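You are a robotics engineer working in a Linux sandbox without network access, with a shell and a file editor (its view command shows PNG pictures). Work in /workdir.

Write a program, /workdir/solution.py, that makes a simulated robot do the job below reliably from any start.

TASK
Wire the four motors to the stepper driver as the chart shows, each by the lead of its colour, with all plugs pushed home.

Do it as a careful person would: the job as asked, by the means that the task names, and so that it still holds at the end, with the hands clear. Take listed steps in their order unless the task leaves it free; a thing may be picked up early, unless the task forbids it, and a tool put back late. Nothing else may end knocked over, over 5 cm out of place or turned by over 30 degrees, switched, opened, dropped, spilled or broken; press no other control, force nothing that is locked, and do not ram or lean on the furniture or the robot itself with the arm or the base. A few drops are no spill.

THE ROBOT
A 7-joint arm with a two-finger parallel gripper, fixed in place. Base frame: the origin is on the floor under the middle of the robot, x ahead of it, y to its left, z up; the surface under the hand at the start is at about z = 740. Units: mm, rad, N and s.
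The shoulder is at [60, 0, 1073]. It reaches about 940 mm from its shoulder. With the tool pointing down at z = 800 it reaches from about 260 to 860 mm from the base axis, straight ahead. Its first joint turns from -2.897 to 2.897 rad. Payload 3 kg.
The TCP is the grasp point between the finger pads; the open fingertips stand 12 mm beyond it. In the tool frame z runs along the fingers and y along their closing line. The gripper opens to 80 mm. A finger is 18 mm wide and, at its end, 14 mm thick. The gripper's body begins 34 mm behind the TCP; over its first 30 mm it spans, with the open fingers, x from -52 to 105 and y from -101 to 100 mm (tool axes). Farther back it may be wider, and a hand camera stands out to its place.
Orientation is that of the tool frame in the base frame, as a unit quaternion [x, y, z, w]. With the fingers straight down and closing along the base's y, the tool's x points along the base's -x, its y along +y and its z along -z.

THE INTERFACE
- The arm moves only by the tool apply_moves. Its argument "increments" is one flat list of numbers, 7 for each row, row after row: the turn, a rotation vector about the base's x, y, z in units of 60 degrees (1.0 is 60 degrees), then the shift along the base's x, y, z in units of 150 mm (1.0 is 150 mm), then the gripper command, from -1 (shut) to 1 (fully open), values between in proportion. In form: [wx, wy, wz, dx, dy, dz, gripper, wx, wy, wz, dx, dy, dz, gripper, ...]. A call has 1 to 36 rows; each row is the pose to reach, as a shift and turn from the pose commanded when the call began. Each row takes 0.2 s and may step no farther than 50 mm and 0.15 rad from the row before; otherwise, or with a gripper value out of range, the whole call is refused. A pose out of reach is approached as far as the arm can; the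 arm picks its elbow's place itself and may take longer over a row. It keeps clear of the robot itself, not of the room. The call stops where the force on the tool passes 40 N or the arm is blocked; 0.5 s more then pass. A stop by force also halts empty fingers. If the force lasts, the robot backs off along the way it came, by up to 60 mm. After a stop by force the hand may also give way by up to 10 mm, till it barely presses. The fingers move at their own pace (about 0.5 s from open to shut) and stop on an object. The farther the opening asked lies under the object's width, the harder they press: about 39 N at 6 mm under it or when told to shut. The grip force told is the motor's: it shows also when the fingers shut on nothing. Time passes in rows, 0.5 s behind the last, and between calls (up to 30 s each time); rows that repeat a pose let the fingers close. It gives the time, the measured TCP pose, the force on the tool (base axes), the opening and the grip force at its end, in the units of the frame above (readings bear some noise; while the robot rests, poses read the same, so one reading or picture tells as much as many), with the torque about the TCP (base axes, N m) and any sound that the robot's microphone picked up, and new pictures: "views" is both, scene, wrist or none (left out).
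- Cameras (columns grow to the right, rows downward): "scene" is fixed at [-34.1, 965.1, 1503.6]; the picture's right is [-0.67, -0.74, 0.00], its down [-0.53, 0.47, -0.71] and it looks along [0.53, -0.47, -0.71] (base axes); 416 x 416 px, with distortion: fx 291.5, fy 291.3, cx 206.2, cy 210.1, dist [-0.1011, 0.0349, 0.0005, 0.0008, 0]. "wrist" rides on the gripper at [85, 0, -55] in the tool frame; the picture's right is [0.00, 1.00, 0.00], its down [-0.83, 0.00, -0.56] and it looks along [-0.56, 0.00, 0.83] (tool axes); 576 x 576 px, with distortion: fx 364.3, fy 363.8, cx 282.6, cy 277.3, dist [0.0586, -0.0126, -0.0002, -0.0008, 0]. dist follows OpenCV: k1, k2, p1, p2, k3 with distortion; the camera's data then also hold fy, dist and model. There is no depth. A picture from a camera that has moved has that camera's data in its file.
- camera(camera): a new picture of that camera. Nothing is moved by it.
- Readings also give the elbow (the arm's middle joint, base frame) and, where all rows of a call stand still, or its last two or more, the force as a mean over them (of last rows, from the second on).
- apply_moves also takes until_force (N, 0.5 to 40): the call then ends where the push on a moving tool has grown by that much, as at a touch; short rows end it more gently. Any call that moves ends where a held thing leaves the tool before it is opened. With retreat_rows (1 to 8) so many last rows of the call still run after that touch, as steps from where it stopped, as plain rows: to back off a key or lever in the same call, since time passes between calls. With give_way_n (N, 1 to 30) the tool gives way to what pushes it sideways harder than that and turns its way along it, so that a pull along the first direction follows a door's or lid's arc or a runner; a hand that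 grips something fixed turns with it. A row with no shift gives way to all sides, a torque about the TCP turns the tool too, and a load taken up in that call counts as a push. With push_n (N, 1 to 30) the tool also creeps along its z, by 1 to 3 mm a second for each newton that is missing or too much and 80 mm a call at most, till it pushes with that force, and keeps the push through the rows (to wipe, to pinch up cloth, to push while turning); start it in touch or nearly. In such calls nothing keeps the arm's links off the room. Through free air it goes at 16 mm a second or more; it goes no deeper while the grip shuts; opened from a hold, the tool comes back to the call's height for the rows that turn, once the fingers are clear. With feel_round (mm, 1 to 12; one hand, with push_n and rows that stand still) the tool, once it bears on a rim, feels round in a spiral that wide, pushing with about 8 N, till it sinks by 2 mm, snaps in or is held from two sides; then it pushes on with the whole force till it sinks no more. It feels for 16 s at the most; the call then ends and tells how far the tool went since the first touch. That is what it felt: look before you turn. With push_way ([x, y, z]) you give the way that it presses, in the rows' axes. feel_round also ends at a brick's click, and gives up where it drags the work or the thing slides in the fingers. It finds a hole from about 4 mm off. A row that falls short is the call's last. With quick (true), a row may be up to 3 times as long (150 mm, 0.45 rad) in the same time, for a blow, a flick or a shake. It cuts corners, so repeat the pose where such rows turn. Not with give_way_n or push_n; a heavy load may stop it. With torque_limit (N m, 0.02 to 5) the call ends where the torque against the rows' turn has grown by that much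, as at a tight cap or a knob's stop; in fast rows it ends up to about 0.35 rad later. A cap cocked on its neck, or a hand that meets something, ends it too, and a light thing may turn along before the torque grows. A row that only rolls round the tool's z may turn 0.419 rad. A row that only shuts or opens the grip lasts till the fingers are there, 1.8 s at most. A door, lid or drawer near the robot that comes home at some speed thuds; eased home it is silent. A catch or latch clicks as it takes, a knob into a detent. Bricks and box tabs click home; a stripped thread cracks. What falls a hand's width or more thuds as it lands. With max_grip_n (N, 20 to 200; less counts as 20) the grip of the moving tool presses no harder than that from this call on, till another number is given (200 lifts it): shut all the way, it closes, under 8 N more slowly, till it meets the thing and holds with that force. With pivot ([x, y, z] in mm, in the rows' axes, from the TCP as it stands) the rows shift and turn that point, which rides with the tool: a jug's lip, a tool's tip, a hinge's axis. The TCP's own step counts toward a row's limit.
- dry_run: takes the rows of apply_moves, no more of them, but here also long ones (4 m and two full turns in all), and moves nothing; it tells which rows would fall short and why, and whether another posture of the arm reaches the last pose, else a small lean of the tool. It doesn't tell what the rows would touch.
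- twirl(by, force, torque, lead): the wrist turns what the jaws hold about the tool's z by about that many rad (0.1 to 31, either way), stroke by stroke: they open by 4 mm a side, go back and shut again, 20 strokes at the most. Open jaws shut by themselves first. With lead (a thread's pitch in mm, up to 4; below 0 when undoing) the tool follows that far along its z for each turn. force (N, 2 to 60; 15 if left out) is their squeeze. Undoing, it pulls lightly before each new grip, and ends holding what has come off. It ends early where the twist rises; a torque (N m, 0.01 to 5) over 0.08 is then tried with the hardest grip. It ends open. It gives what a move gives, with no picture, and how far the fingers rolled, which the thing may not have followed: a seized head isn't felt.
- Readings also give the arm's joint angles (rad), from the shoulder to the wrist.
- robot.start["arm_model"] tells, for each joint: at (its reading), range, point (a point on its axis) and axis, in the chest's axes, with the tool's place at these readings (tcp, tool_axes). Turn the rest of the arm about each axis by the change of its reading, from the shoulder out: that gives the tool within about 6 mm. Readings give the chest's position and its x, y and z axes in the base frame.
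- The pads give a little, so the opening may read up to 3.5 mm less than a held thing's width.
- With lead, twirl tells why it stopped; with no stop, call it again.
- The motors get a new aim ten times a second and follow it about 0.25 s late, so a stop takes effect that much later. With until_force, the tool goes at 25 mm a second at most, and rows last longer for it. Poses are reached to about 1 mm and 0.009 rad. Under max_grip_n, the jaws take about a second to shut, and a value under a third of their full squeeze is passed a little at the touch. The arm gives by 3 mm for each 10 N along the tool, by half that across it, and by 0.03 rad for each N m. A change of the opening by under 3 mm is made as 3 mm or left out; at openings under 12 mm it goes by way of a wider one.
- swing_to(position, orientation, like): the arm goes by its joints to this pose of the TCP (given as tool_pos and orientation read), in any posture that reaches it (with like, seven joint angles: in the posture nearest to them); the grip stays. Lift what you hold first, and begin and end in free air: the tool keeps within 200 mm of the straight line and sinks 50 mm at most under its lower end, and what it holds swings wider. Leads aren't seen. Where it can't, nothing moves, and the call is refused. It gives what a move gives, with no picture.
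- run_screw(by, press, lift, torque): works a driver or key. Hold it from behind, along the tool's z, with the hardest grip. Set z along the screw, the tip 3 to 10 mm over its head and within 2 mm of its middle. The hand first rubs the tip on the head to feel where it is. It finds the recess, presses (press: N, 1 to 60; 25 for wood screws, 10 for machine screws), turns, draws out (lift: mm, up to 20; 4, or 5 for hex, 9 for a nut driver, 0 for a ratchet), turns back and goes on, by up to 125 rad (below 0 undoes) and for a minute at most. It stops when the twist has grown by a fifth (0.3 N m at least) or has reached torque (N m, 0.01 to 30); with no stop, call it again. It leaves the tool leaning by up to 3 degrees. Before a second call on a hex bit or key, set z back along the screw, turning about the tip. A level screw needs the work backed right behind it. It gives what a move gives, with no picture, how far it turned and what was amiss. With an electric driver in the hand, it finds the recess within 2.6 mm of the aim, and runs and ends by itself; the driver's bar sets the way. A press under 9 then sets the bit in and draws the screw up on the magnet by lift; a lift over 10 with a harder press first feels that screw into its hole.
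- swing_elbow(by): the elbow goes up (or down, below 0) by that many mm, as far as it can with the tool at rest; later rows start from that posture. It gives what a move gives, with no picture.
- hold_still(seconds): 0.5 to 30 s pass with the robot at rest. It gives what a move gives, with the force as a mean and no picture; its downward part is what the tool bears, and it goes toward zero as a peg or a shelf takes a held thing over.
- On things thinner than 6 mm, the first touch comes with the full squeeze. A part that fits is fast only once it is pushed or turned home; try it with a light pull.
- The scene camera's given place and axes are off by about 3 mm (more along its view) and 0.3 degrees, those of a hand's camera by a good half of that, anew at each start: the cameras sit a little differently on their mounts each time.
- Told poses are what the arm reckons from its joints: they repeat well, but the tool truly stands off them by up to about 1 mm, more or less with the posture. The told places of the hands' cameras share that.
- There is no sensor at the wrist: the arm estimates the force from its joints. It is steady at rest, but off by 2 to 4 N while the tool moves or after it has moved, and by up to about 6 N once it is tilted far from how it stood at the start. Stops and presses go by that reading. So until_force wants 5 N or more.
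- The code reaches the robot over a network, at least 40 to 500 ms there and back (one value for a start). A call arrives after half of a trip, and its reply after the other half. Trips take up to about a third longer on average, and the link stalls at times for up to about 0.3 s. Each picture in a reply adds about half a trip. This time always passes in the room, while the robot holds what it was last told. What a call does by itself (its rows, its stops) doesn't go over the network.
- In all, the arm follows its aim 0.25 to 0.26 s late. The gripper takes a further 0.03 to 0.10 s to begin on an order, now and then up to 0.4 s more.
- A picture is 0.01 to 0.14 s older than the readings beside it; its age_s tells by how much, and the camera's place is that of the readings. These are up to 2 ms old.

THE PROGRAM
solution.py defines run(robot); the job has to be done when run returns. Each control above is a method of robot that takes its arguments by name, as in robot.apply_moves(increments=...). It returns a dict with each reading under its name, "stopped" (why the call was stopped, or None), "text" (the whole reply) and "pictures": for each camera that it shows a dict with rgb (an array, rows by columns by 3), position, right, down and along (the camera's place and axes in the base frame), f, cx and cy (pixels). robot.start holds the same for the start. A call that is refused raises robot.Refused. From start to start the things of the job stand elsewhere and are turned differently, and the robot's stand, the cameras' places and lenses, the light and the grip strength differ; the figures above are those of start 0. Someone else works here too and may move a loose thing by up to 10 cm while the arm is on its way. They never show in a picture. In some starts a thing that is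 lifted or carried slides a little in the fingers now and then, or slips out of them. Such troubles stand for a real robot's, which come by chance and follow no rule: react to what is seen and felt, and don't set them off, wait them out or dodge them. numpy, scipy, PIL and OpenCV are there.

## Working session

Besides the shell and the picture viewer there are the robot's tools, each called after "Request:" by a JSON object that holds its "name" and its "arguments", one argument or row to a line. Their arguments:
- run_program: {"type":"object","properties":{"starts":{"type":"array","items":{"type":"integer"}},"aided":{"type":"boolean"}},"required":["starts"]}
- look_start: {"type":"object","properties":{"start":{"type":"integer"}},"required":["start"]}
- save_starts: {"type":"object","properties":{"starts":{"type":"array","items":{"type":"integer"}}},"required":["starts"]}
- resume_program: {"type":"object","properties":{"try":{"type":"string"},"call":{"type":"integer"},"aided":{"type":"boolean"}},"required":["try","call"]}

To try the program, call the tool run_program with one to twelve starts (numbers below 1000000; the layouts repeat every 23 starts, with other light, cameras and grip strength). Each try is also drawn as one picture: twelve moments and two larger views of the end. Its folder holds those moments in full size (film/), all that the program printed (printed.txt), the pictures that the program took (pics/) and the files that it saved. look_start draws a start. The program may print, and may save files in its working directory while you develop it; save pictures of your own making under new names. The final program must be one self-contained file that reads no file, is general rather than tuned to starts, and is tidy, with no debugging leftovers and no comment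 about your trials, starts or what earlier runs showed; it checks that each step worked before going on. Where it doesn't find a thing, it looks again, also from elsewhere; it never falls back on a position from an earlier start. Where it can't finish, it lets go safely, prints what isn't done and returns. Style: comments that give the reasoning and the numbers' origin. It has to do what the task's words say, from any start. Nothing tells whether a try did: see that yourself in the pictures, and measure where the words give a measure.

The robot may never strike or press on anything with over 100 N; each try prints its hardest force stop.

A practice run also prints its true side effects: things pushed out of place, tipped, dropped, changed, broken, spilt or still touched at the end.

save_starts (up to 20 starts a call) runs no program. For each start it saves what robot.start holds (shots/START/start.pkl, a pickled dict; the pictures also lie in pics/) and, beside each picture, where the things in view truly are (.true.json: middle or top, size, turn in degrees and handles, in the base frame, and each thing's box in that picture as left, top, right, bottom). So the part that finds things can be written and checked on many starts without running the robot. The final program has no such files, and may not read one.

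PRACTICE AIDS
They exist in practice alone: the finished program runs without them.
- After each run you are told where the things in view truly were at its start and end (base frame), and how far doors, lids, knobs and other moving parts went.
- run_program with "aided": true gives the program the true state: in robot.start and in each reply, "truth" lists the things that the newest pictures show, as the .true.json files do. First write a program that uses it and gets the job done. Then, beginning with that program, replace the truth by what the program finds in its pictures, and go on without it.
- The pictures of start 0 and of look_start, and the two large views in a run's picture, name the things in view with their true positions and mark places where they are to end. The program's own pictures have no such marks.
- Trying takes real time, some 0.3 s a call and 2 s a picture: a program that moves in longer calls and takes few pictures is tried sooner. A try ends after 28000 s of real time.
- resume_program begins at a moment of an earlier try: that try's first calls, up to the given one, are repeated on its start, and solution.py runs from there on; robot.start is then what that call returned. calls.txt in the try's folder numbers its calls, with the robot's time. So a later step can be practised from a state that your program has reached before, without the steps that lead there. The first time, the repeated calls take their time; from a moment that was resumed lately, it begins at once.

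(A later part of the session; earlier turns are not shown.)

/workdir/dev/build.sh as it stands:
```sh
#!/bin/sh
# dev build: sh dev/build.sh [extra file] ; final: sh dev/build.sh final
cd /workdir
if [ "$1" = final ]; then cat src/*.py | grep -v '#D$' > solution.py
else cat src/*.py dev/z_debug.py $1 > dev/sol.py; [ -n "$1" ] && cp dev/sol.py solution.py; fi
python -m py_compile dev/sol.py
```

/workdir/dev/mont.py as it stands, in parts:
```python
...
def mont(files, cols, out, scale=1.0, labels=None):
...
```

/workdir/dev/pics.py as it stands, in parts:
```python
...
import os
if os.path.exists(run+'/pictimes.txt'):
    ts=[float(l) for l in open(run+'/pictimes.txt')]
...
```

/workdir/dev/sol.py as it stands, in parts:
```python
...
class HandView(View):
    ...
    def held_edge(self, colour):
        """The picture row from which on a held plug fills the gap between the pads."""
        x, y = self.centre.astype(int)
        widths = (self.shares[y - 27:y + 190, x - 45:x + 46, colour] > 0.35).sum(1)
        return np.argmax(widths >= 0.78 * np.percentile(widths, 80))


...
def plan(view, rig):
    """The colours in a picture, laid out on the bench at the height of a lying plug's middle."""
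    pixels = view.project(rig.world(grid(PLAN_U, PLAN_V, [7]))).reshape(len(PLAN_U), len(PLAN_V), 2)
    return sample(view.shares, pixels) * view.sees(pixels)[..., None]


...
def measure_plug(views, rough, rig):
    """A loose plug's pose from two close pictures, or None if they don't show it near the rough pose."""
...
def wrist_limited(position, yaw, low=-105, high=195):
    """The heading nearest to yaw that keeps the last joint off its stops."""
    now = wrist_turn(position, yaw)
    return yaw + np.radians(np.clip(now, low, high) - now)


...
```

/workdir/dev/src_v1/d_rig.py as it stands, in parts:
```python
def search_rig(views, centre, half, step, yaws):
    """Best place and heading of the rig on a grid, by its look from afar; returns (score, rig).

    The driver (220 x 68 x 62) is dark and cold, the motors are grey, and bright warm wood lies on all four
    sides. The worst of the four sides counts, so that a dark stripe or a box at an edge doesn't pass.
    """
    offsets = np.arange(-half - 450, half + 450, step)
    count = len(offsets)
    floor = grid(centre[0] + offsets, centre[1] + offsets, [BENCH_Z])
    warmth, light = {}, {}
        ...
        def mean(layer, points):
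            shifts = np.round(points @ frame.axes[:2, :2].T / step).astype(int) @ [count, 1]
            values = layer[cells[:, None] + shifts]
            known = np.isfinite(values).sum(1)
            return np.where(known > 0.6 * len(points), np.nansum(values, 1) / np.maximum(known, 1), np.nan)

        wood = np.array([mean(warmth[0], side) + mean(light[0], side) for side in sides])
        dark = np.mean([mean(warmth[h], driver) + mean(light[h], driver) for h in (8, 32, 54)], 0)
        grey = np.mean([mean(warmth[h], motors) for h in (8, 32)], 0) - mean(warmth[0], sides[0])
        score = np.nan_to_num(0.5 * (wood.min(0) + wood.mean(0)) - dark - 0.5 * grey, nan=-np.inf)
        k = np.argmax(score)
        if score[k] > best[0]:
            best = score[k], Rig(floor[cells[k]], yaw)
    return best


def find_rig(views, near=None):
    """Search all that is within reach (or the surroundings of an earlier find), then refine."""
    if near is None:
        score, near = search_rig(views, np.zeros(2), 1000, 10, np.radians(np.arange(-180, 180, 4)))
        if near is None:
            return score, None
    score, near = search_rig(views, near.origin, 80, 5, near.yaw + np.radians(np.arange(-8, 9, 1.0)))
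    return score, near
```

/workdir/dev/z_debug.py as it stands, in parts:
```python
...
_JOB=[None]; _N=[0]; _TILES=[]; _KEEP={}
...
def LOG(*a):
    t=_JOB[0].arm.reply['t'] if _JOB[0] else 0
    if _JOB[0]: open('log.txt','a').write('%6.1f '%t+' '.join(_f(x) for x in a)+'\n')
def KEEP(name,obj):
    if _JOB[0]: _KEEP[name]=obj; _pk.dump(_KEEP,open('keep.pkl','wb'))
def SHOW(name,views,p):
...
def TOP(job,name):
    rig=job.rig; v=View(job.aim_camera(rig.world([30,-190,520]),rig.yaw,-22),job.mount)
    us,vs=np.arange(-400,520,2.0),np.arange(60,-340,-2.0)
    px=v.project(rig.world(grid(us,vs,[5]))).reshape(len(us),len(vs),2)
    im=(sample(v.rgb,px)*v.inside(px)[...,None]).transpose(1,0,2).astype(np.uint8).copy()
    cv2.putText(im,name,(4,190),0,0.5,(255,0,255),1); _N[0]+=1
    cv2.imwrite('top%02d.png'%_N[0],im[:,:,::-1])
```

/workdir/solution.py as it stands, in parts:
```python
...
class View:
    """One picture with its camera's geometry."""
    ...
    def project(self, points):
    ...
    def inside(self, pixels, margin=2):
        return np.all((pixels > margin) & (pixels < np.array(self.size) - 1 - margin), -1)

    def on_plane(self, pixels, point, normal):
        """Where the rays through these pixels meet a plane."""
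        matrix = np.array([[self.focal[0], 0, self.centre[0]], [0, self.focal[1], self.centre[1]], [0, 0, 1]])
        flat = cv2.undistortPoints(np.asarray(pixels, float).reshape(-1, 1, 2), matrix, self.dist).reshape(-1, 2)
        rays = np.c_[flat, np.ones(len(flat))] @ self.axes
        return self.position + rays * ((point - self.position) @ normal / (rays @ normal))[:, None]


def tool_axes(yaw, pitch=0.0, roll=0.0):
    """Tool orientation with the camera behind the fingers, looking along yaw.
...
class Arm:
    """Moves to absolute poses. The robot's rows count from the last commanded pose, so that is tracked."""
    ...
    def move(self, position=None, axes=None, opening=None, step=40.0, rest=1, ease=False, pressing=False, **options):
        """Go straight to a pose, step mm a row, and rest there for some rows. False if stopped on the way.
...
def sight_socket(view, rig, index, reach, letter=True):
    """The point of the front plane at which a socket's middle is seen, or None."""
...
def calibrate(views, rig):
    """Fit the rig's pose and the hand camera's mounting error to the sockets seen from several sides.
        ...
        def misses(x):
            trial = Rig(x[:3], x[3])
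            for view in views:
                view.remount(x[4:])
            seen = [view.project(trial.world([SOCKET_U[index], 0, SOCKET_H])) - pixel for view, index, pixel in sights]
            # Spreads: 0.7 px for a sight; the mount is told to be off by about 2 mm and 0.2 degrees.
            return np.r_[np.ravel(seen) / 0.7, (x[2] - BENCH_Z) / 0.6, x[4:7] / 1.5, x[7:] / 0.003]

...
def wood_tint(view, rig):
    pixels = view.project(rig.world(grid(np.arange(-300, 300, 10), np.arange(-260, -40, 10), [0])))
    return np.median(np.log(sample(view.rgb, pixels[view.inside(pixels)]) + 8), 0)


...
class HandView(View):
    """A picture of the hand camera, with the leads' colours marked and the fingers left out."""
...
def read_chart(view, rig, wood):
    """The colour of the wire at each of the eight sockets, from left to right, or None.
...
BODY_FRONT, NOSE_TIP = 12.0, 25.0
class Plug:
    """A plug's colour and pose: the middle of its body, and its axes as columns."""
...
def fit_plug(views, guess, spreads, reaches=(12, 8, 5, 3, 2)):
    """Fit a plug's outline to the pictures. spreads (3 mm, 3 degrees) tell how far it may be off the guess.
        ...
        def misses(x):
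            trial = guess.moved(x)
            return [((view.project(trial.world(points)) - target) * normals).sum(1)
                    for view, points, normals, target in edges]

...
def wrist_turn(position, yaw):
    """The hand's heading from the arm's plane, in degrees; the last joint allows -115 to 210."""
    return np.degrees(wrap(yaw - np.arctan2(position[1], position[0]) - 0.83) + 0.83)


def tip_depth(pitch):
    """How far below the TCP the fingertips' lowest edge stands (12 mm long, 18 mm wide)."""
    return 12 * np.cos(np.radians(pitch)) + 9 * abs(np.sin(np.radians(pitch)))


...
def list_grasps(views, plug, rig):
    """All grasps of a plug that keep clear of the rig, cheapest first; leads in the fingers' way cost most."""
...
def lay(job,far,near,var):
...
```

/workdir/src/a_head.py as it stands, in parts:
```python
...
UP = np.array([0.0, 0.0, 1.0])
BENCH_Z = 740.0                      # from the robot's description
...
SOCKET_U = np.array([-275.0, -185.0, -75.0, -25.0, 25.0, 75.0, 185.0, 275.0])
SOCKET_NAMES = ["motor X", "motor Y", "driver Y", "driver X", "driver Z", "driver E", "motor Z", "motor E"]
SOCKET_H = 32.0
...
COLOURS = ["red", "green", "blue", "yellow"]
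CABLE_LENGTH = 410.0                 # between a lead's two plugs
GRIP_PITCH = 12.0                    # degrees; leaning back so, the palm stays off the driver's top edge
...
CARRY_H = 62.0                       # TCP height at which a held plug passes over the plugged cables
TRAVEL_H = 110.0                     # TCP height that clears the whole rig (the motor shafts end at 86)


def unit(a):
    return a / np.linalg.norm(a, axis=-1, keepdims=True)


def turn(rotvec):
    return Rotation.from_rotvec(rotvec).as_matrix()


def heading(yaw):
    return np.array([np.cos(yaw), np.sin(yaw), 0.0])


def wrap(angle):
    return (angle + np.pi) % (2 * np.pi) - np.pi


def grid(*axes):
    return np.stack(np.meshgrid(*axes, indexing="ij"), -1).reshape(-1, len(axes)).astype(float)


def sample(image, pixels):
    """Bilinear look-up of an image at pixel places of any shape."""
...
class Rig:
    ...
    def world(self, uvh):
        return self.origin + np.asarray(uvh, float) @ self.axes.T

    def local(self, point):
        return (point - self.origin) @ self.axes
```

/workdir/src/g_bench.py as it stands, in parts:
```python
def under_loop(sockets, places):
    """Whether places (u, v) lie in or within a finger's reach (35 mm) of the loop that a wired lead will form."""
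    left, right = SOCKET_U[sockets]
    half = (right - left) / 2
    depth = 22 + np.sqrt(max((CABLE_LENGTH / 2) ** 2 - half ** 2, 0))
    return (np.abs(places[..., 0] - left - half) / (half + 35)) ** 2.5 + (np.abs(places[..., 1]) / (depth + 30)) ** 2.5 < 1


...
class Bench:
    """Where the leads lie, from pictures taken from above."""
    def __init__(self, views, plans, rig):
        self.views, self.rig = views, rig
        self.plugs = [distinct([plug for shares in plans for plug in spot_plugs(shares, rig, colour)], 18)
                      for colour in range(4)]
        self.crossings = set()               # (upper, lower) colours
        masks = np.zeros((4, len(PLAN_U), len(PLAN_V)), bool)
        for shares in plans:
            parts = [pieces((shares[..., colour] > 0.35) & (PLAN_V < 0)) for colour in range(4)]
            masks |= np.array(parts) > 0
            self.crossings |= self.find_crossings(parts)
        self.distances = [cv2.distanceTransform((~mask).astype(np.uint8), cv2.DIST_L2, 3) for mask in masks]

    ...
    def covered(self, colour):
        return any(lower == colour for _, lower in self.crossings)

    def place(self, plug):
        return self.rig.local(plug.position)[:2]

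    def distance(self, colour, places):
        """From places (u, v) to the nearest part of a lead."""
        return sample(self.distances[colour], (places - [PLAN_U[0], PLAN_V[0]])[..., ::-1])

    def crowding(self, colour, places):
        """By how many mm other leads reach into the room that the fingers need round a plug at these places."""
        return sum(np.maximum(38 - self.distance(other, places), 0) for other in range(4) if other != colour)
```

```bash
cd /workdir && cat > src/i_hand.py <<'E'


class Hold:
    """A plug in the fingers: its pose in the tool frame, and where its edge shows in the hand camera."""

    def __init__(self, plug, arm, edge=0):
        self.colour, self.score, self.edge = plug.colour, plug.score, edge
        self.offset, self.axes = (plug.position - arm.position) @ arm.axes, arm.axes.T @ plug.axes

    def plug(self, arm):
        return Plug(self.colour, arm.position + arm.axes @ self.offset, arm.axes @ self.axes)

    def slid_since(self, earlier):
        """The limits are what a socket's mouth forgives; 5 px of the edge are about 1.5 mm."""
        along, _, up = (self.offset - earlier.offset) @ earlier.axes
        return (abs(along) > 2.5 or abs(up) > 1.5 or self.score < earlier.score - 0.18
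                or abs(self.edge - earlier.edge) >= 5)

    def tool_for(self, plug):
        """The tool pose that brings the held plug to this pose."""
        axes = plug.axes @ self.axes.T
        return plug.position - axes @ self.offset, axes


class Hand:
    """What the hand can do at the rig: look, take a lead, carry it, lay it down and plug it in."""

    def __init__(self, robot):
        self.robot, self.arm = robot, Arm(robot)
        self.camera = (robot.start["pictures"]["wrist"]["position"] - self.arm.position) @ self.arm.axes
        self.rig = self.mount = self.wood = self.chart = None

    # Moving and looking

    def rise(self):
        lack = BENCH_Z + TRAVEL_H - self.arm.position[2]
        if lack > 6:
            self.arm.move(self.arm.position + lack * UP, rest=0)

    def travel(self, position, axes, step=40.0, ease=False, **options):
        """A straight move, but a large turn of the hand goes the way that the last joint allows."""
        arm = self.arm
        turns = [wrist_turn(p, np.arctan2(-a[0, 1], a[1, 1])) for p, a in ((arm.aim, arm.aim_axes), (position, axes))]
        if abs(turns[1] - turns[0]) > 130:
            middle = (arm.aim + position) / 2
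            halfway = tool_axes(np.arctan2(middle[1], middle[0]) + np.radians(np.mean(turns)), GRIP_PITCH)
            if not arm.move(middle, halfway, step=step, ease=ease, rest=0):
                return False
        return arm.move(position, axes, step=step, ease=ease, **options)

    def picture(self):
        if "wrist" not in self.arm.reply.get("pictures", {}):
            self.arm.move(views="wrist")
        return self.arm.reply["pictures"]["wrist"]

    def view(self):
        return HandView(self.picture(), self.mount, self.wood, self.arm.width)

    def aim_camera(self, place, yaw, pitch):
        """Take a picture with the hand camera at this place. Wide open, the fingers hide least."""
        axes = tool_axes(yaw, pitch)
        self.rise()
        self.travel(place - axes @ self.camera, axes, opening=80, rest=2, views="wrist")
        return self.picture()

    def look(self, place, yaw, pitch):
        self.aim_camera(place, yaw, pitch)
        return self.view()

    def look_around(self, plug):
        """Two close pictures of a plug, from behind it and 90 mm apart."""
        yaw = wrist_limited(plug.position, plug.yaw, -95, 95)
        middle = np.r_[plug.position[:2], BENCH_Z + 180] - 65 * heading(yaw)
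        return [self.look(middle + side * heading(yaw + np.pi / 2), yaw, -8) for side in (-45, 45)]

    # Getting to know the rig

    def measure_rig(self, rig):
        """From a rough pose of the rig: read the chart, then measure the sockets. False if they aren't there."""
        over = View(self.aim_camera(rig.world([0, -190, 450]), rig.yaw, -20))
        rig = find_rig([over], rig)
        if rig is None:
            return False
        self.wood = wood_tint(over, rig)
        for place, pitch in (([0, -150, 380], 25), ([0, -110, 300], 40), ([40, -220, 330], 35)):
            self.chart = read_chart(View(self.aim_camera(rig.world(place), rig.yaw, pitch)), rig, self.wood)
            LOG("chart", self.chart)  #D
            if self.chart is not None:
                break
        else:
            return False                     # without the chart behind it, this isn't the rig: stay high
        stations = [(280, -150, 0.6, 14), (150, -190, 0, 20), (0, -200, 0, 24), (-150, -190, 0, 20), (-280, -150, -0.6, 14)]
        views = [View(self.aim_camera(rig.world([u, v, 140]), rig.yaw + yaw, pitch)) for u, v, yaw, pitch in stations]
        self.rig, self.mount = calibrate(views, rig) or (None, None)
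        return self.rig is not None

    def locate_rig(self):
        """Find the rig in the scene camera or, failing that, from high up on both sides of the start."""
        start = self.arm.position
        views = [View(self.robot.start["pictures"]["scene"])]
        for swings in ((), (0, -0.5, 0.5), (0.25, -0.25, -0.9)):
            if swings:
                bearings = np.arctan2(start[1], start[0]) + np.array(swings)
                views = [View(self.aim_camera(420 * heading(yaw) + (BENCH_Z + 520) * UP, yaw, -10)) for yaw in bearings]
                views.append(View(self.robot.camera(camera="scene")["pictures"]["scene"]))
            rig = find_rig(views)
            if rig is not None and self.measure_rig(rig):
                return True
        return False

    def seat(self, index, gap=0.0, mouth=None):
        """The pose of a plug that lacks gap mm from being home in this socket."""
        mouth = self.rig.world([SOCKET_U[index], 0, SOCKET_H]) if mouth is None else mouth
        return Plug(self.chart[index], mouth - self.rig.v * (BODY_FRONT + gap), turn(UP * self.rig.yaw))

    def gap_at(self, index, view):
        """How far the plug in this socket stands out from home (mm); infinite if none is seen there."""
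        fits = [fit_plug([view], self.seat(index, gap), [4, 1, 0.5, 1, 1.5, 1.5], (8, 5, 3, 2)) for gap in (0, 7)]
        best = max(fits, key=lambda fit: fit.score)
        gap = -self.rig.local(best.world([BODY_FRONT, 0, 0]))[1]
        self.score = best.score  #D
        return gap if best.score > 0.5 and gap < NOSE_TIP - BODY_FRONT else np.inf

    # Taking, carrying and putting down

    def close_on(self, grasp, plug):
        """Go down to a grasp and shut the fingers. False, with the fingers open, if it came out wrong."""
        arm = self.arm
        above = np.r_[grasp.position[:2], max(BENCH_Z + 62, grasp.position[2] + 30)]
        self.travel(np.r_[above[:2], BENCH_Z + TRAVEL_H - 10], grasp.axes, opening=grasp.opening, rest=0)
        if not arm.move(above, grasp.axes, rest=2, views="wrist") or np.linalg.norm(arm.position - above) > 3:
            return False
        check = fit_plug([self.view()], plug, [3, 3, 0.3, 1, 1, 3], (8, 5, 3, 2))
        LOG("  hover", (check.position - plug.position) @ plug.axes, check.score)  #D
        if not grasp.on_cable and (check.score < 0.6 * plug.score or np.linalg.norm(check.position - plug.position) > 4):
            return False                     # it has been moved since it was measured
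        arm.move(grasp.position, step=10, until_force=9)
        if arm.position[2] > grasp.position[2] + 3:
            LOG("  DESCENT stopped", arm.position - grasp.position, arm.stopped)  #D
            return False
        arm.move(opening=0, rest=3, views="wrist")
        LOG("  shut", arm.width, arm.reply["grip_force"], arm.position - grasp.position)  #D
        # The pads give, so the 15 mm body and the 4.4 mm cable read a little less.
        if (1 < arm.width < 5 if grasp.on_cable else 10.5 < arm.width < 16):
            return True
        arm.move(opening=grasp.opening, rest=2)
        return False

    def measure_hold(self, hold):
        """Measure the held plug in the newest picture. The jaws fix its sides, but it may slide and tip."""
        view, guess = self.view(), hold.plug(self.arm)
        fit = fit_plug([view], guess, [3, 1.5, 1.2, 0.7, 2.5, 0.7], (10, 6, 4, 3, 2))
        LOG("  hold", (fit.position - guess.position) @ guess.axes, fit.rise - guess.rise, fit.score, view.held_edge(hold.colour))  #D
        SHOW("hold", [view], fit)  #D
        return Hold(fit, self.arm, view.held_edge(hold.colour))

    def first_hold(self, plug):
        """The jaws have centred and squared the plug; along and up it is where it lay."""
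        arm = self.arm
        left = arm.axes[:, 1]
        ahead = unit(plug.axes[:, 0] - left * (plug.axes[:, 0] @ left) if abs(plug.rise) > 5 else np.cross(left, UP))
        position = plug.position - left * ((plug.position - arm.position) @ left)
        return self.measure_hold(Hold(Plug(plug.colour, position, np.stack([ahead, left, np.cross(ahead, left)], 1)), arm))

    def still_holding(self):
        if self.arm.stopped or self.arm.width <= 1: LOG("  LOST", self.arm.width, self.arm.stopped)  #D
        return not self.arm.stopped and self.arm.width > 1

    def lift_off(self):
        """Back away from the rig's front and up to the carrying height."""
        u, v, h = self.rig.local(self.arm.position)
        if v > -65 and not self.arm.move(self.rig.world([u, v - 5, max(h, 22)]), step=20, rest=0):
            return False
        self.arm.move(self.rig.world([u, min(v, -70), CARRY_H]), step=20, rest=0)
        return self.still_holding()

    def carry(self, position, axes):
        """Carry a plug just over the other leads, and stop above a place. False if it was lost or snagged."""
        if self.lift_off():
            self.travel(np.r_[position[:2], BENCH_Z + CARRY_H], axes, step=25, rest=0)
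        return self.still_holding()

    def hoist(self, far, near):
        """Lift a lead by its left plug till it hangs free, and lay it out as a U from the place far to near.

        The hanging plug comes to lie pointing against the hand's way, so the hand first moves away from the
        rig and then turns round. It sinks as fast as it moves on, so the cable neither piles up nor drags.
        """
        rig = self.rig
        if not self.lift_off():
            return False
        yaw = wrist_limited(rig.world([*far, 0]), rig.yaw + np.radians(170), high=200)
        landing = rig.world([*far, 0]) + 35 * heading(yaw)
        drawn = landing + 130 * heading(yaw)
        bend = rig.world([(far[0] + near[0]) / 2 - 20, rig.local(drawn)[1] - 30, 0])
        route = [(self.arm.position - 30 * rig.v, HANG_H + 60, rig.yaw), (landing, HANG_H + 60, yaw), (landing, HANG_H, yaw),
                 (drawn, HANG_H - 110, yaw), (bend, 180, (rig.yaw + yaw) / 2), (rig.world([*near, 0]), CARRY_H, rig.yaw)]
        for leg, (point, height, facing) in enumerate(route):
            self.travel(np.r_[point[:2], BENCH_Z + height], tool_axes(facing, GRIP_PITCH),
                        step=38 if leg < 2 else 25, ease=leg < 2, rest=3 if leg == 1 else 0)
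            if not self.still_holding():
                return False
        return True

    def let_go(self, opening=26):
        self.arm.move(opening=opening, rest=3)
        self.rise()

    def put_down(self, grasp, place, roll=0):
        """Lay the held plug at a place (u, v), pointing at the rig. With roll it is tipped over as it is let go."""
        arm = self.arm
        position = self.rig.world([place[0], place[1] - min(grasp.back, 60), 1.5 + tip_depth(grasp.pitch)])
        yaw = wrist_limited(position, self.rig.yaw + np.pi * grasp.reversed)
        if self.carry(position, tool_axes(yaw, grasp.pitch)):
            if roll:                         # the rolled palm needs the height
                arm.move(arm.position + 3 * UP, tool_axes(yaw, GRIP_PITCH, roll))
            elif arm.move(position + 20 * UP, step=20, rest=0):
                arm.move(position, step=10, until_force=7)
        self.let_go(40 if roll else min(grasp.opening, 26))

    def draw_out(self, grasp):
        """A plug that could only be reached by its cable is hemmed in: draw it back along the bench first."""
        self.arm.move(self.arm.position + 5 * UP, rest=0)
        u, v, h = self.rig.local(self.arm.position + 45 * heading(grasp.yaw) * (1 if grasp.reversed else -1))
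        self.arm.move(self.rig.world([u, np.clip(v, -260, -70), h]), step=12, rest=0)

    # Plugging

    def line_up(self, hold, index, wary):
        """Bring the held plug before a socket and measure both in one picture: (hold, mouth), or None.

        If wary, a plug that has slid in the fingers isn't tried: it is better laid down and taken anew.
        """
        position, axes = hold.tool_for(self.seat(index, 56))
        if not self.carry(position, axes):
            return None
        self.arm.move(*hold.tool_for(self.seat(index, 48)), step=15, rest=2, views="wrist")
        if not self.still_holding() or self.arm.width < 10:
            return None
        now = self.measure_hold(hold)
        if wary and now.slid_since(hold):
            LOG("  SLID")  #D
            return None
        mouth = sight_socket(self.view(), self.rig, index, 4, SOCKET_NAMES[index].startswith("driver"))
        LOG("  mouth", None if mouth is None else self.rig.local(mouth) - [SOCKET_U[index], 0, SOCKET_H])  #D
        return (now, mouth) if self.arm.move(*now.tool_for(self.seat(index, 17, mouth)), step=12) else None

    def press(self, index, hold, mouth=None):
        """Push the held plug straight in. Returns how many mm it lacks; 0 once it has snapped home."""
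        arm = self.arm

        def advance(depth, **options):
            arm.move(*hold.tool_for(self.seat(index, depth, mouth)), pressing=True, **options)
            LOG("  advance", depth, -self.rig.local(hold.plug(arm).world([BODY_FRONT, 0, 0]))[1], arm.force @ self.rig.axes, arm.heard, arm.stopped)  #D
            return -self.rig.local(hold.plug(arm).world([BODY_FRONT, 0, 0]))[1]

        gap = advance(7.5, step=2.5, until_force=12)         # gently, till the nose is well inside
        if gap < 10.5:
            for depth in (-5, -9):           # the arm gives under the push, so it aims beyond the seat
                gap = advance(depth, step=2, rest=2, until_force=30)
                if "snap" in arm.heard:
                    gap = 0.0
                if gap == 0 or arm.stopped:
                    break
        arm.move(arm.position, arm.axes)     # take the push off
        return gap
E
cat > src/j_job.py <<'E'


class Job(Hand):
    """The order of the work. Each step begins with a fresh look at the bench, so that a plug that has
    slipped, been moved or come out again is simply dealt with where it now is."""

    def __init__(self, robot):
        super().__init__(robot)
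        self.bench, self.order = None, []
        self.gaps = np.full(8, np.inf)       # how far each socket's plug lacks from home
        self.steps, self.shifts, self.lifts, self.misses = np.zeros((4, 4), int)     # counts for each colour
        self.jams = np.zeros(8, int)         # for each socket: how often a nose didn't enter
        self.failed = []                     # grasps that came out wrong

    # What is where

    def sockets(self, colour):
        return [k for k in range(8) if self.chart[k] == colour]

    def empty_sockets(self, colour):
        return [k for k in self.sockets(colour) if np.isinf(self.gaps[k])]

    def unfinished(self):
        return [colour for colour in self.order if self.gaps[self.sockets(colour)].max() > HOME_GAP]

    def check_sockets(self, indices):
        view = self.look(self.rig.world([SOCKET_U[indices].mean(), -115, 165]), self.rig.yaw, 0)
        for index in indices:
            self.gaps[index] = self.gap_at(index, view)
            LOG("  close look", index, self.gaps[index], self.score)  #D

    def loose(self, colour):
        """The loose plugs of a colour, from left to right."""
        # A plug in a socket is seen too, at the place where its sight line meets the bench.
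        ghosts = [view.on_plane(view.project(self.seat(k, self.gaps[k]).position), self.rig.world([0, 0, 7]), UP)[0]
                  for k in self.sockets(colour) if np.isfinite(self.gaps[k]) for view in self.bench.views]
        plugs = [plug for plug in self.bench.plugs[colour]
                 if all(np.linalg.norm(plug.position - ghost) > 14 for ghost in ghosts)]
        return sorted(plugs[:len(self.empty_sockets(colour))], key=lambda plug: plug.position @ self.rig.u)

    def places(self, plugs):
        return np.array([self.rig.local(plug.position)[:2] for plug in plugs]).reshape(-1, 2)

    def scan(self):
        """Look over the bench from above, and farther out too while a plug is missing."""
        rig, views, plans = self.rig, [], []
        side = 1 if rig.local(self.arm.position)[0] > 0 else -1
        rounds = [[(230 * side, -170), (0, -170), (-230 * side, -170)], [(-330 * side, -240), (0, -260), (330 * side, -240)]]
        for stations in rounds:
            for u, v in stations:
                views.append(self.look(rig.world([u, v, 330]), rig.yaw, -22))
                plans.append(plan(views[-1], rig))
            self.bench = Bench(views, plans, rig)
            if stations is rounds[0]:
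                far = []  #D
                for index, u in enumerate(SOCKET_U):
                    gap = self.gap_at(index, min(views, key=lambda view: abs(rig.local(view.position)[0] - u)))
                    far.append(gap)  #D
                    if min(gap, self.gaps[index]) < np.inf and max(gap, self.gaps[index]) > HOME_GAP:
                        self.check_sockets([index])          # not as it was left
            if all(len(self.loose(colour)) == len(self.empty_sockets(colour)) for colour in self.unfinished()[:1]):
                break
        LOG("scan", len(views), far, ["rgby"[a] + ">" + "rgby"[b] for a, b in self.bench.crossings], [("rgby"[c], *np.round(self.places([p])[0]).astype(int), int(np.degrees(wrap(p.yaw - rig.yaw)))) for c in range(4) for p in self.loose(c)])  #D
        MAP(self)  #D

    # Where a plug may be laid

    def place_cost(self, colour, places):
        """How badly places (u, v) suit a plug of this colour, as mm of detour."""
        cost = 4 * self.bench.crowding(colour, places)
        for other in self.order[:self.order.index(colour)]:
            if self.empty_sockets(other):
                cost += 1000 * under_loop(self.sockets(other), places)
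                if (colour, other) in self.bench.crossings:
                    cost += 4 * np.maximum(80 - self.bench.distance(other, places), 0)
        for index in set(self.sockets(colour)) - set(self.empty_sockets(colour)):
            cost += 1000 * (np.linalg.norm(places - [SOCKET_U[index], 0], axis=-1) > CABLE_LENGTH - 40)
        return cost

    def free_place(self, colour, near, avoid=()):
        places = grid(*LAYING_AREA)
        cost = np.linalg.norm(places - near, axis=1) + self.place_cost(colour, places)
        for place in avoid:
            cost += 1000 * (np.linalg.norm(places - place, axis=1) < 50)
        return places[np.argmin(cost)]

    def free_pair(self, colour, now, whole=False):
        """Two places side by side near the places now. With whole, the cable's U behind them counts too."""
        middles = grid(*LAYING_AREA, [0] if whole else [-25, 0, 25])
        sides = np.array([-1, 1])
        pairs = np.stack([middles[:, :1] + (36 if whole else 31) * sides, middles[:, 1:2] - middles[:, 2:] * sides], -1)
        outside = [(pairs[..., k] < line[0] - 5) | (pairs[..., k] > line[-1] + 5) for k, line in enumerate(LAYING_AREA)]
        cost = np.linalg.norm(pairs - now, axis=-1) * (0.3 if whole else 1) + self.place_cost(colour, pairs)
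        cost += 2000 * np.any(outside, 0)
        if whole:
            cost += self.bench.crowding(colour, pairs[:, :, None] - grid([0], [40, 80, 120, 160])).sum(-1)
        return pairs[np.argmin(cost.sum(1))]

    # Single steps

    def take(self, rough):
        """Measure a plug and take it by the best grasp: (grasp, plug), or (None, None)."""
        colour, views = rough.colour, self.look_around(rough)
        self.misses[colour] += 1
        plug = measure_plug(views, rough, self.rig)
        if plug is None:
            return None, None
        others = [other for each in range(4) for other in self.loose(each) if np.linalg.norm(other.position - plug.position) > 14]
        grasps = list_grasps(views + self.bench.views, plug, others, self.rig)
        for grasp in grasps:
            grasp.cost += 8 * sum(np.linalg.norm(grasp.position - old.position) < 5 and abs(wrap(grasp.yaw - old.yaw)) < 0.1
                                  for old in self.failed)
        grasp = min(grasps, key=lambda grasp: grasp.cost, default=None)
        LOG("  grasp", grasp and (grasp.cost, "back", grasp.back, "tip", grasp.tip_h, "open", grasp.opening, "twist", np.degrees(wrap(grasp.yaw - plug.yaw)), grasp.true))  #D
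        if grasp is None or grasp.cost > 14 + 6 * self.misses[colour]:       # a risky grasp waits for the other plug
            return None, None
        if not self.close_on(grasp, plug):
            self.failed.append(grasp)
            return None, None
        self.misses[colour] = 0
        if grasp.on_cable:
            self.draw_out(grasp)
        return grasp, plug

    def lay_aside(self, grasp, rough, roll=0):
        """Lay the held plug at the nearest place where it can be taken well."""
        mates = self.places([plug for plug in self.loose(rough.colour) if plug is not rough])
        place = self.free_place(rough.colour, self.rig.local(self.arm.position)[:2], mates)
        LOG("  ASIDE", place, roll)  #D
        self.put_down(grasp, place, roll)

    def park(self, colour, in_the_way):
        """Move one of a lead's plugs toward a place where the leads before it won't touch it."""
        plugs = self.loose(colour)
        now = self.places(plugs)
        targets = self.free_pair(colour, now) if len(plugs) == 2 else self.free_place(colour, now[0])[None]
        ways = targets - now
        turns = range(len(plugs))[::1 if ways[:, 0].sum() < 0 else -1]       # the leading plug first
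        turns = [k for k in turns if in_the_way[k] or abs(ways[k, 0]) > 35]
        k = turns[self.misses[colour] % len(turns)]
        LOG("PARK", COLOURS[colour], k, targets)  #D
        grasp, _ = self.take(plugs[k])
        if grasp is not None:
            self.put_down(grasp, targets[k])

    def lift_aside(self, colour):
        """Lift a whole lead off the one below it."""
        self.lifts[colour] += 1
        plugs = self.loose(colour)
        near, far = self.free_pair(colour, self.places(plugs), whole=True)
        LOG("LIFT", COLOURS[colour], near, far)  #D
        rough = plugs[self.misses[colour] % 2]
        grasp, _ = self.take(rough)
        if grasp is None:
            return
        if grasp.on_cable or grasp.reversed:
            self.lay_aside(grasp, rough)
        elif self.hoist(far, near):
            self.put_down(grasp, near)
        else:
            self.let_go()

    def pins(self, upper, lower):
        """Whether a lead lies on another one close to its plug, and is free to be lifted off."""
        return ((upper, lower) in self.bench.crossings and not self.bench.covered(upper) and self.lifts[upper] < 3
                and len(self.loose(upper)) == 2 and len(self.loose(lower)) > 0
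                and self.bench.distance(upper, self.places(self.loose(lower))).min() < 50)

    def make_room(self, colour, other):
        """Take one step to clear the way for a lead; False if the other lead isn't in its way.

        A plug that ends under a wired loop would have to be dug out, and one that lies on the cable would be
        carried off with it.
        """
        places = self.places(self.loose(other))
        if not len(places) or self.shifts[other] >= 8:
            return False
        buried = under_loop(self.sockets(colour), places)
        riding = (self.bench.distance(colour, places) < 55) & ((other, colour) in self.bench.crossings)
        if buried.any() and self.pins(colour, other):
            self.lift_aside(colour)
        elif not buried.any() and self.pins(other, colour):
            self.lift_aside(other)
        elif (buried | riding).any():
            self.park(other, buried | riding)
        else:
            return False
        self.shifts[other] += 1
        return True

    def finish_plug(self, index, grasp, rough, aim):
        """Push a lined-up plug home and let go, or draw it back and lay it down for a new grasp."""
        arm, rig = self.arm, self.rig
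        gap = np.inf if aim is None else self.press(index, *aim)
        if gap < 1:
            arm.move(opening=28, rest=3)
            arm.move(arm.position + 40 * UP - 15 * rig.v, step=20, rest=2, views="wrist")
            self.gaps[index] = self.gap_at(index, self.view())
            LOG("  seated", index, self.gaps[index], self.score)  #D
        elif arm.width > 1:
            u, v, h = rig.local(arm.position)
            arm.move(rig.world([u, min(v, -65), h]), step=15)
            self.gaps[index] = np.inf
            # A nose that fails to enter twice may be on its narrow side: rolled past its edge, it falls flat.
            self.jams[index] += 10.5 <= gap < np.inf
            roll = 55 * (-1) ** self.jams[index] if self.jams[index] > 1 and 10.5 <= gap < np.inf else 0
            self.lay_aside(grasp, rough, roll)
        else:
            self.let_go()

    def reseat(self, index):
        """Push home a plug that sticks in its socket only part of the way."""
        LOG("RESEAT", index)  #D
        rough = self.seat(index, self.gaps[index])
        grasp, plug = self.take(rough)
        if grasp is not None:
            self.finish_plug(index, grasp, rough, (self.first_hold(plug), None) if grasp.true else None)

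    def connect(self, colour):
        """Plug one end of a lead."""
        plugs, sockets = self.loose(colour), self.empty_sockets(colour)
        if not plugs:
            return
        places, mouths = self.places(plugs), np.c_[SOCKET_U[sockets], np.zeros(len(sockets))]
        # The plug that leads on the way to the sockets goes first, so that the lead keeps its U.
        leading = -1 if places[:, 0].mean() < mouths[:, 0].mean() else 0
        k = (leading + self.misses[colour]) % len(plugs)
        index = sockets[k]
        # Where that would drag the other plug far, across the wired leads, the whole lead is lifted over them.
        # So is a lead whose other plug isn't to be seen, as when it hangs over the bench's edge.
        far_off = len(sockets) == 2 and (len(plugs) == 1 or np.linalg.norm(places[leading + 1] - mouths[leading]) > CABLE_LENGTH + 70)
        hoisting = far_off and not self.bench.covered(colour)
        if hoisting:
            k, index = self.misses[colour] % len(plugs), sockets[0]
        elif far_off:
            index = sockets[leading + 1]
        LOG("CONNECT", COLOURS[colour], k, index, "hoist" if hoisting else "")  #D
        grasp, plug = self.take(plugs[k])
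        if grasp is None:
            return
        if not grasp.true:
            self.lay_aside(grasp, plugs[k])
            return
        hold = self.first_hold(plug)
        if hoisting and not self.hoist(self.free_place(colour, mouths[0] + [225, -110]), mouths[0] + [0, -70]):
            self.let_go()
            return
        self.finish_plug(index, grasp, plugs[k], self.line_up(hold, index, wary=self.steps[colour] < 8))

    def work(self):
        """Wire the motors from left to right, till a close look finds all plugs home or the tries are spent."""
        self.order = [self.chart[k] for k in range(8) if SOCKET_NAMES[k].startswith("motor")]
        while True:
            todo = [colour for colour in self.unfinished() if self.steps[colour] < 14]
            if not todo:
                for first in range(0, 8, 2):
                    self.check_sockets([7 - first, 6 - first])
                if all(self.steps[colour] >= 14 for colour in self.unfinished()):
                    return
            self.scan()
            todo = [colour for colour in self.unfinished() if self.steps[colour] < 14]
            if not todo or any(self.make_room(todo[0], other) for other in todo[1:]):
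                continue
            self.steps[todo[0]] += 1
            partly = [k for k in self.sockets(todo[0]) if HOME_GAP < self.gaps[k] < np.inf]
            if partly:
                self.reseat(partly[0])
            else:
                self.connect(todo[0])

    def withdraw(self):
        """Leave the hand open and well clear of the leads."""
        if self.arm.opening < 20:
            self.let_go()
        self.arm.move(np.r_[self.arm.position[:2], max(self.arm.position[2], BENCH_Z + 220)])


def run(robot):
    job = Job(robot)
    _JOB[0] = job  #D
    try:
        if job.locate_rig():
            KEEP("cal", (job.rig.origin, job.rig.yaw, job.mount, job.wood))  #D
            job.work()
        else:
            print("Not done: the motors, the driver and their chart weren't found.")
    except robot.Refused as refusal:
        print("Stopped, as a move was refused:", refusal)
    job.withdraw()
    if job.rig is not None: TOP(job, "end")  #D
    missing = [SOCKET_NAMES[k] for k in range(8) if job.gaps[k] > HOME_GAP]
    print("Not done: no plug is home in " + ", ".join(missing) + "." if missing else "All eight plugs are home.")
E
python - <<'E'
s=open('src/a_head.py').read()
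s=s.replace('''(the motor shafts end at 86)
''','''(the motor shafts end at 86)
HANG_H = 440.0                       # TCP height at which the far plug of a hanging lead touches the bench
HOME_GAP = 2.0                       # a plug counts as home within this; the pictures tell it to about 1 mm
# Where (u, v) plugs may be laid: the hand can turn there without meeting the rig, the cable still lies on the
# bench, and the bench's left edge and the things at its right end are 20 mm or more away.
LAYING_AREA = np.arange(-375, 366, 10), np.arange(-170, -89, 10)
''')
open('src/a_head.py','w').write(s)
s=open('src/d_rig.py').read()
a=s.index("def find_rig")
s=s[:a]+'''def find_rig(views, near=None):
    """Search all that is within reach (or the surroundings of an earlier find), then refine. None if unseen."""
    near = near or search_rig(views, np.zeros(2), 1000, 10, np.radians(np.arange(-180, 180, 4)))
    return near and search_rig(views, near.origin, 80, 5, near.yaw + np.radians(np.arange(-8, 9, 1.0)))
'''
s=s.replace("    return best\n","    return best[1]\n").replace("by its look from afar; returns (score, rig).","by its look from afar.")
open('src/d_rig.py','w').write(s)
s=open('src/g_bench.py').read()
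s=s.replace('''    def place(self, plug):
        return self.rig.local(plug.position)[:2]

''','').replace("self.views, self.rig = views, rig","self.views = views")
open('src/g_bench.py','w').write(s)
E
cat >> dev/z_debug.py <<'E'
def MAP(job):
    rig=job.rig; us,vs=np.arange(-420,460,2.5),np.arange(40,-340,-2.5); P=rig.world(grid(us,vs,[5])).reshape(len(us),len(vs),3)
    im=np.zeros(P.shape,np.float32); best=np.full(P.shape[:2],1e9)
    for v in job.bench.views[:3]:
        px=v.project(P); d=np.abs((P-v.position)@rig.u)+1e4*~v.inside(px); m=d<best; im[m]=sample(v.rgb,px)[m]; best=np.minimum(best,d)
    im=im.transpose(1,0,2).astype(np.uint8).copy(); cv2.putText(im,'%.0f'%job.arm.reply['t'],(2,148),0,0.45,(255,0,255),1); _N[0]+=1
    cv2.imwrite('map%02d.png'%_N[0],im[:,:,::-1])
_pic=Hand.picture
def _picture(self):
    p=_pic(self); t=self.arm.reply['t']
    if _KEEP.get('lastt')!=t: _KEEP['lastt']=t; open('pictimes.txt','a').write('%.1f\n'%t)
    return p
Hand.picture=_picture
E
cat > dev/maps.py <<'E'
import sys,glob; sys.path.insert(0,'dev')
from mont import mont
import cv2
run=sys.argv[1]; starts=sys.argv[2].split(','); cols=int(sys.argv[3]) if len(sys.argv)>3 else 5; sel=sys.argv[4] if len(sys.argv)>4 else ':'
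fs=[];lab=[]
for s in starts:
    r=eval('sorted(glob.glob(f"runs/{run}_start{s}/map*.png"))[%s]'%sel)+[cv2.resize(cv2.imread(f)[10:],(368,152)) for f in glob.glob(f'runs/{run}_start{s}/top*.png')]
    if sel=='0:0' : pass
    fs+=r; lab+=[s]+['']*(len(r)-1)
mont(fs,cols,'dev/a.png',1.0,lab)
E
echo "" > dev/r_none.py; sh dev/build.sh dev/r_none.py && python -m pyflakes solution.py 2>/dev/null | head
```

```text
(no output)
```

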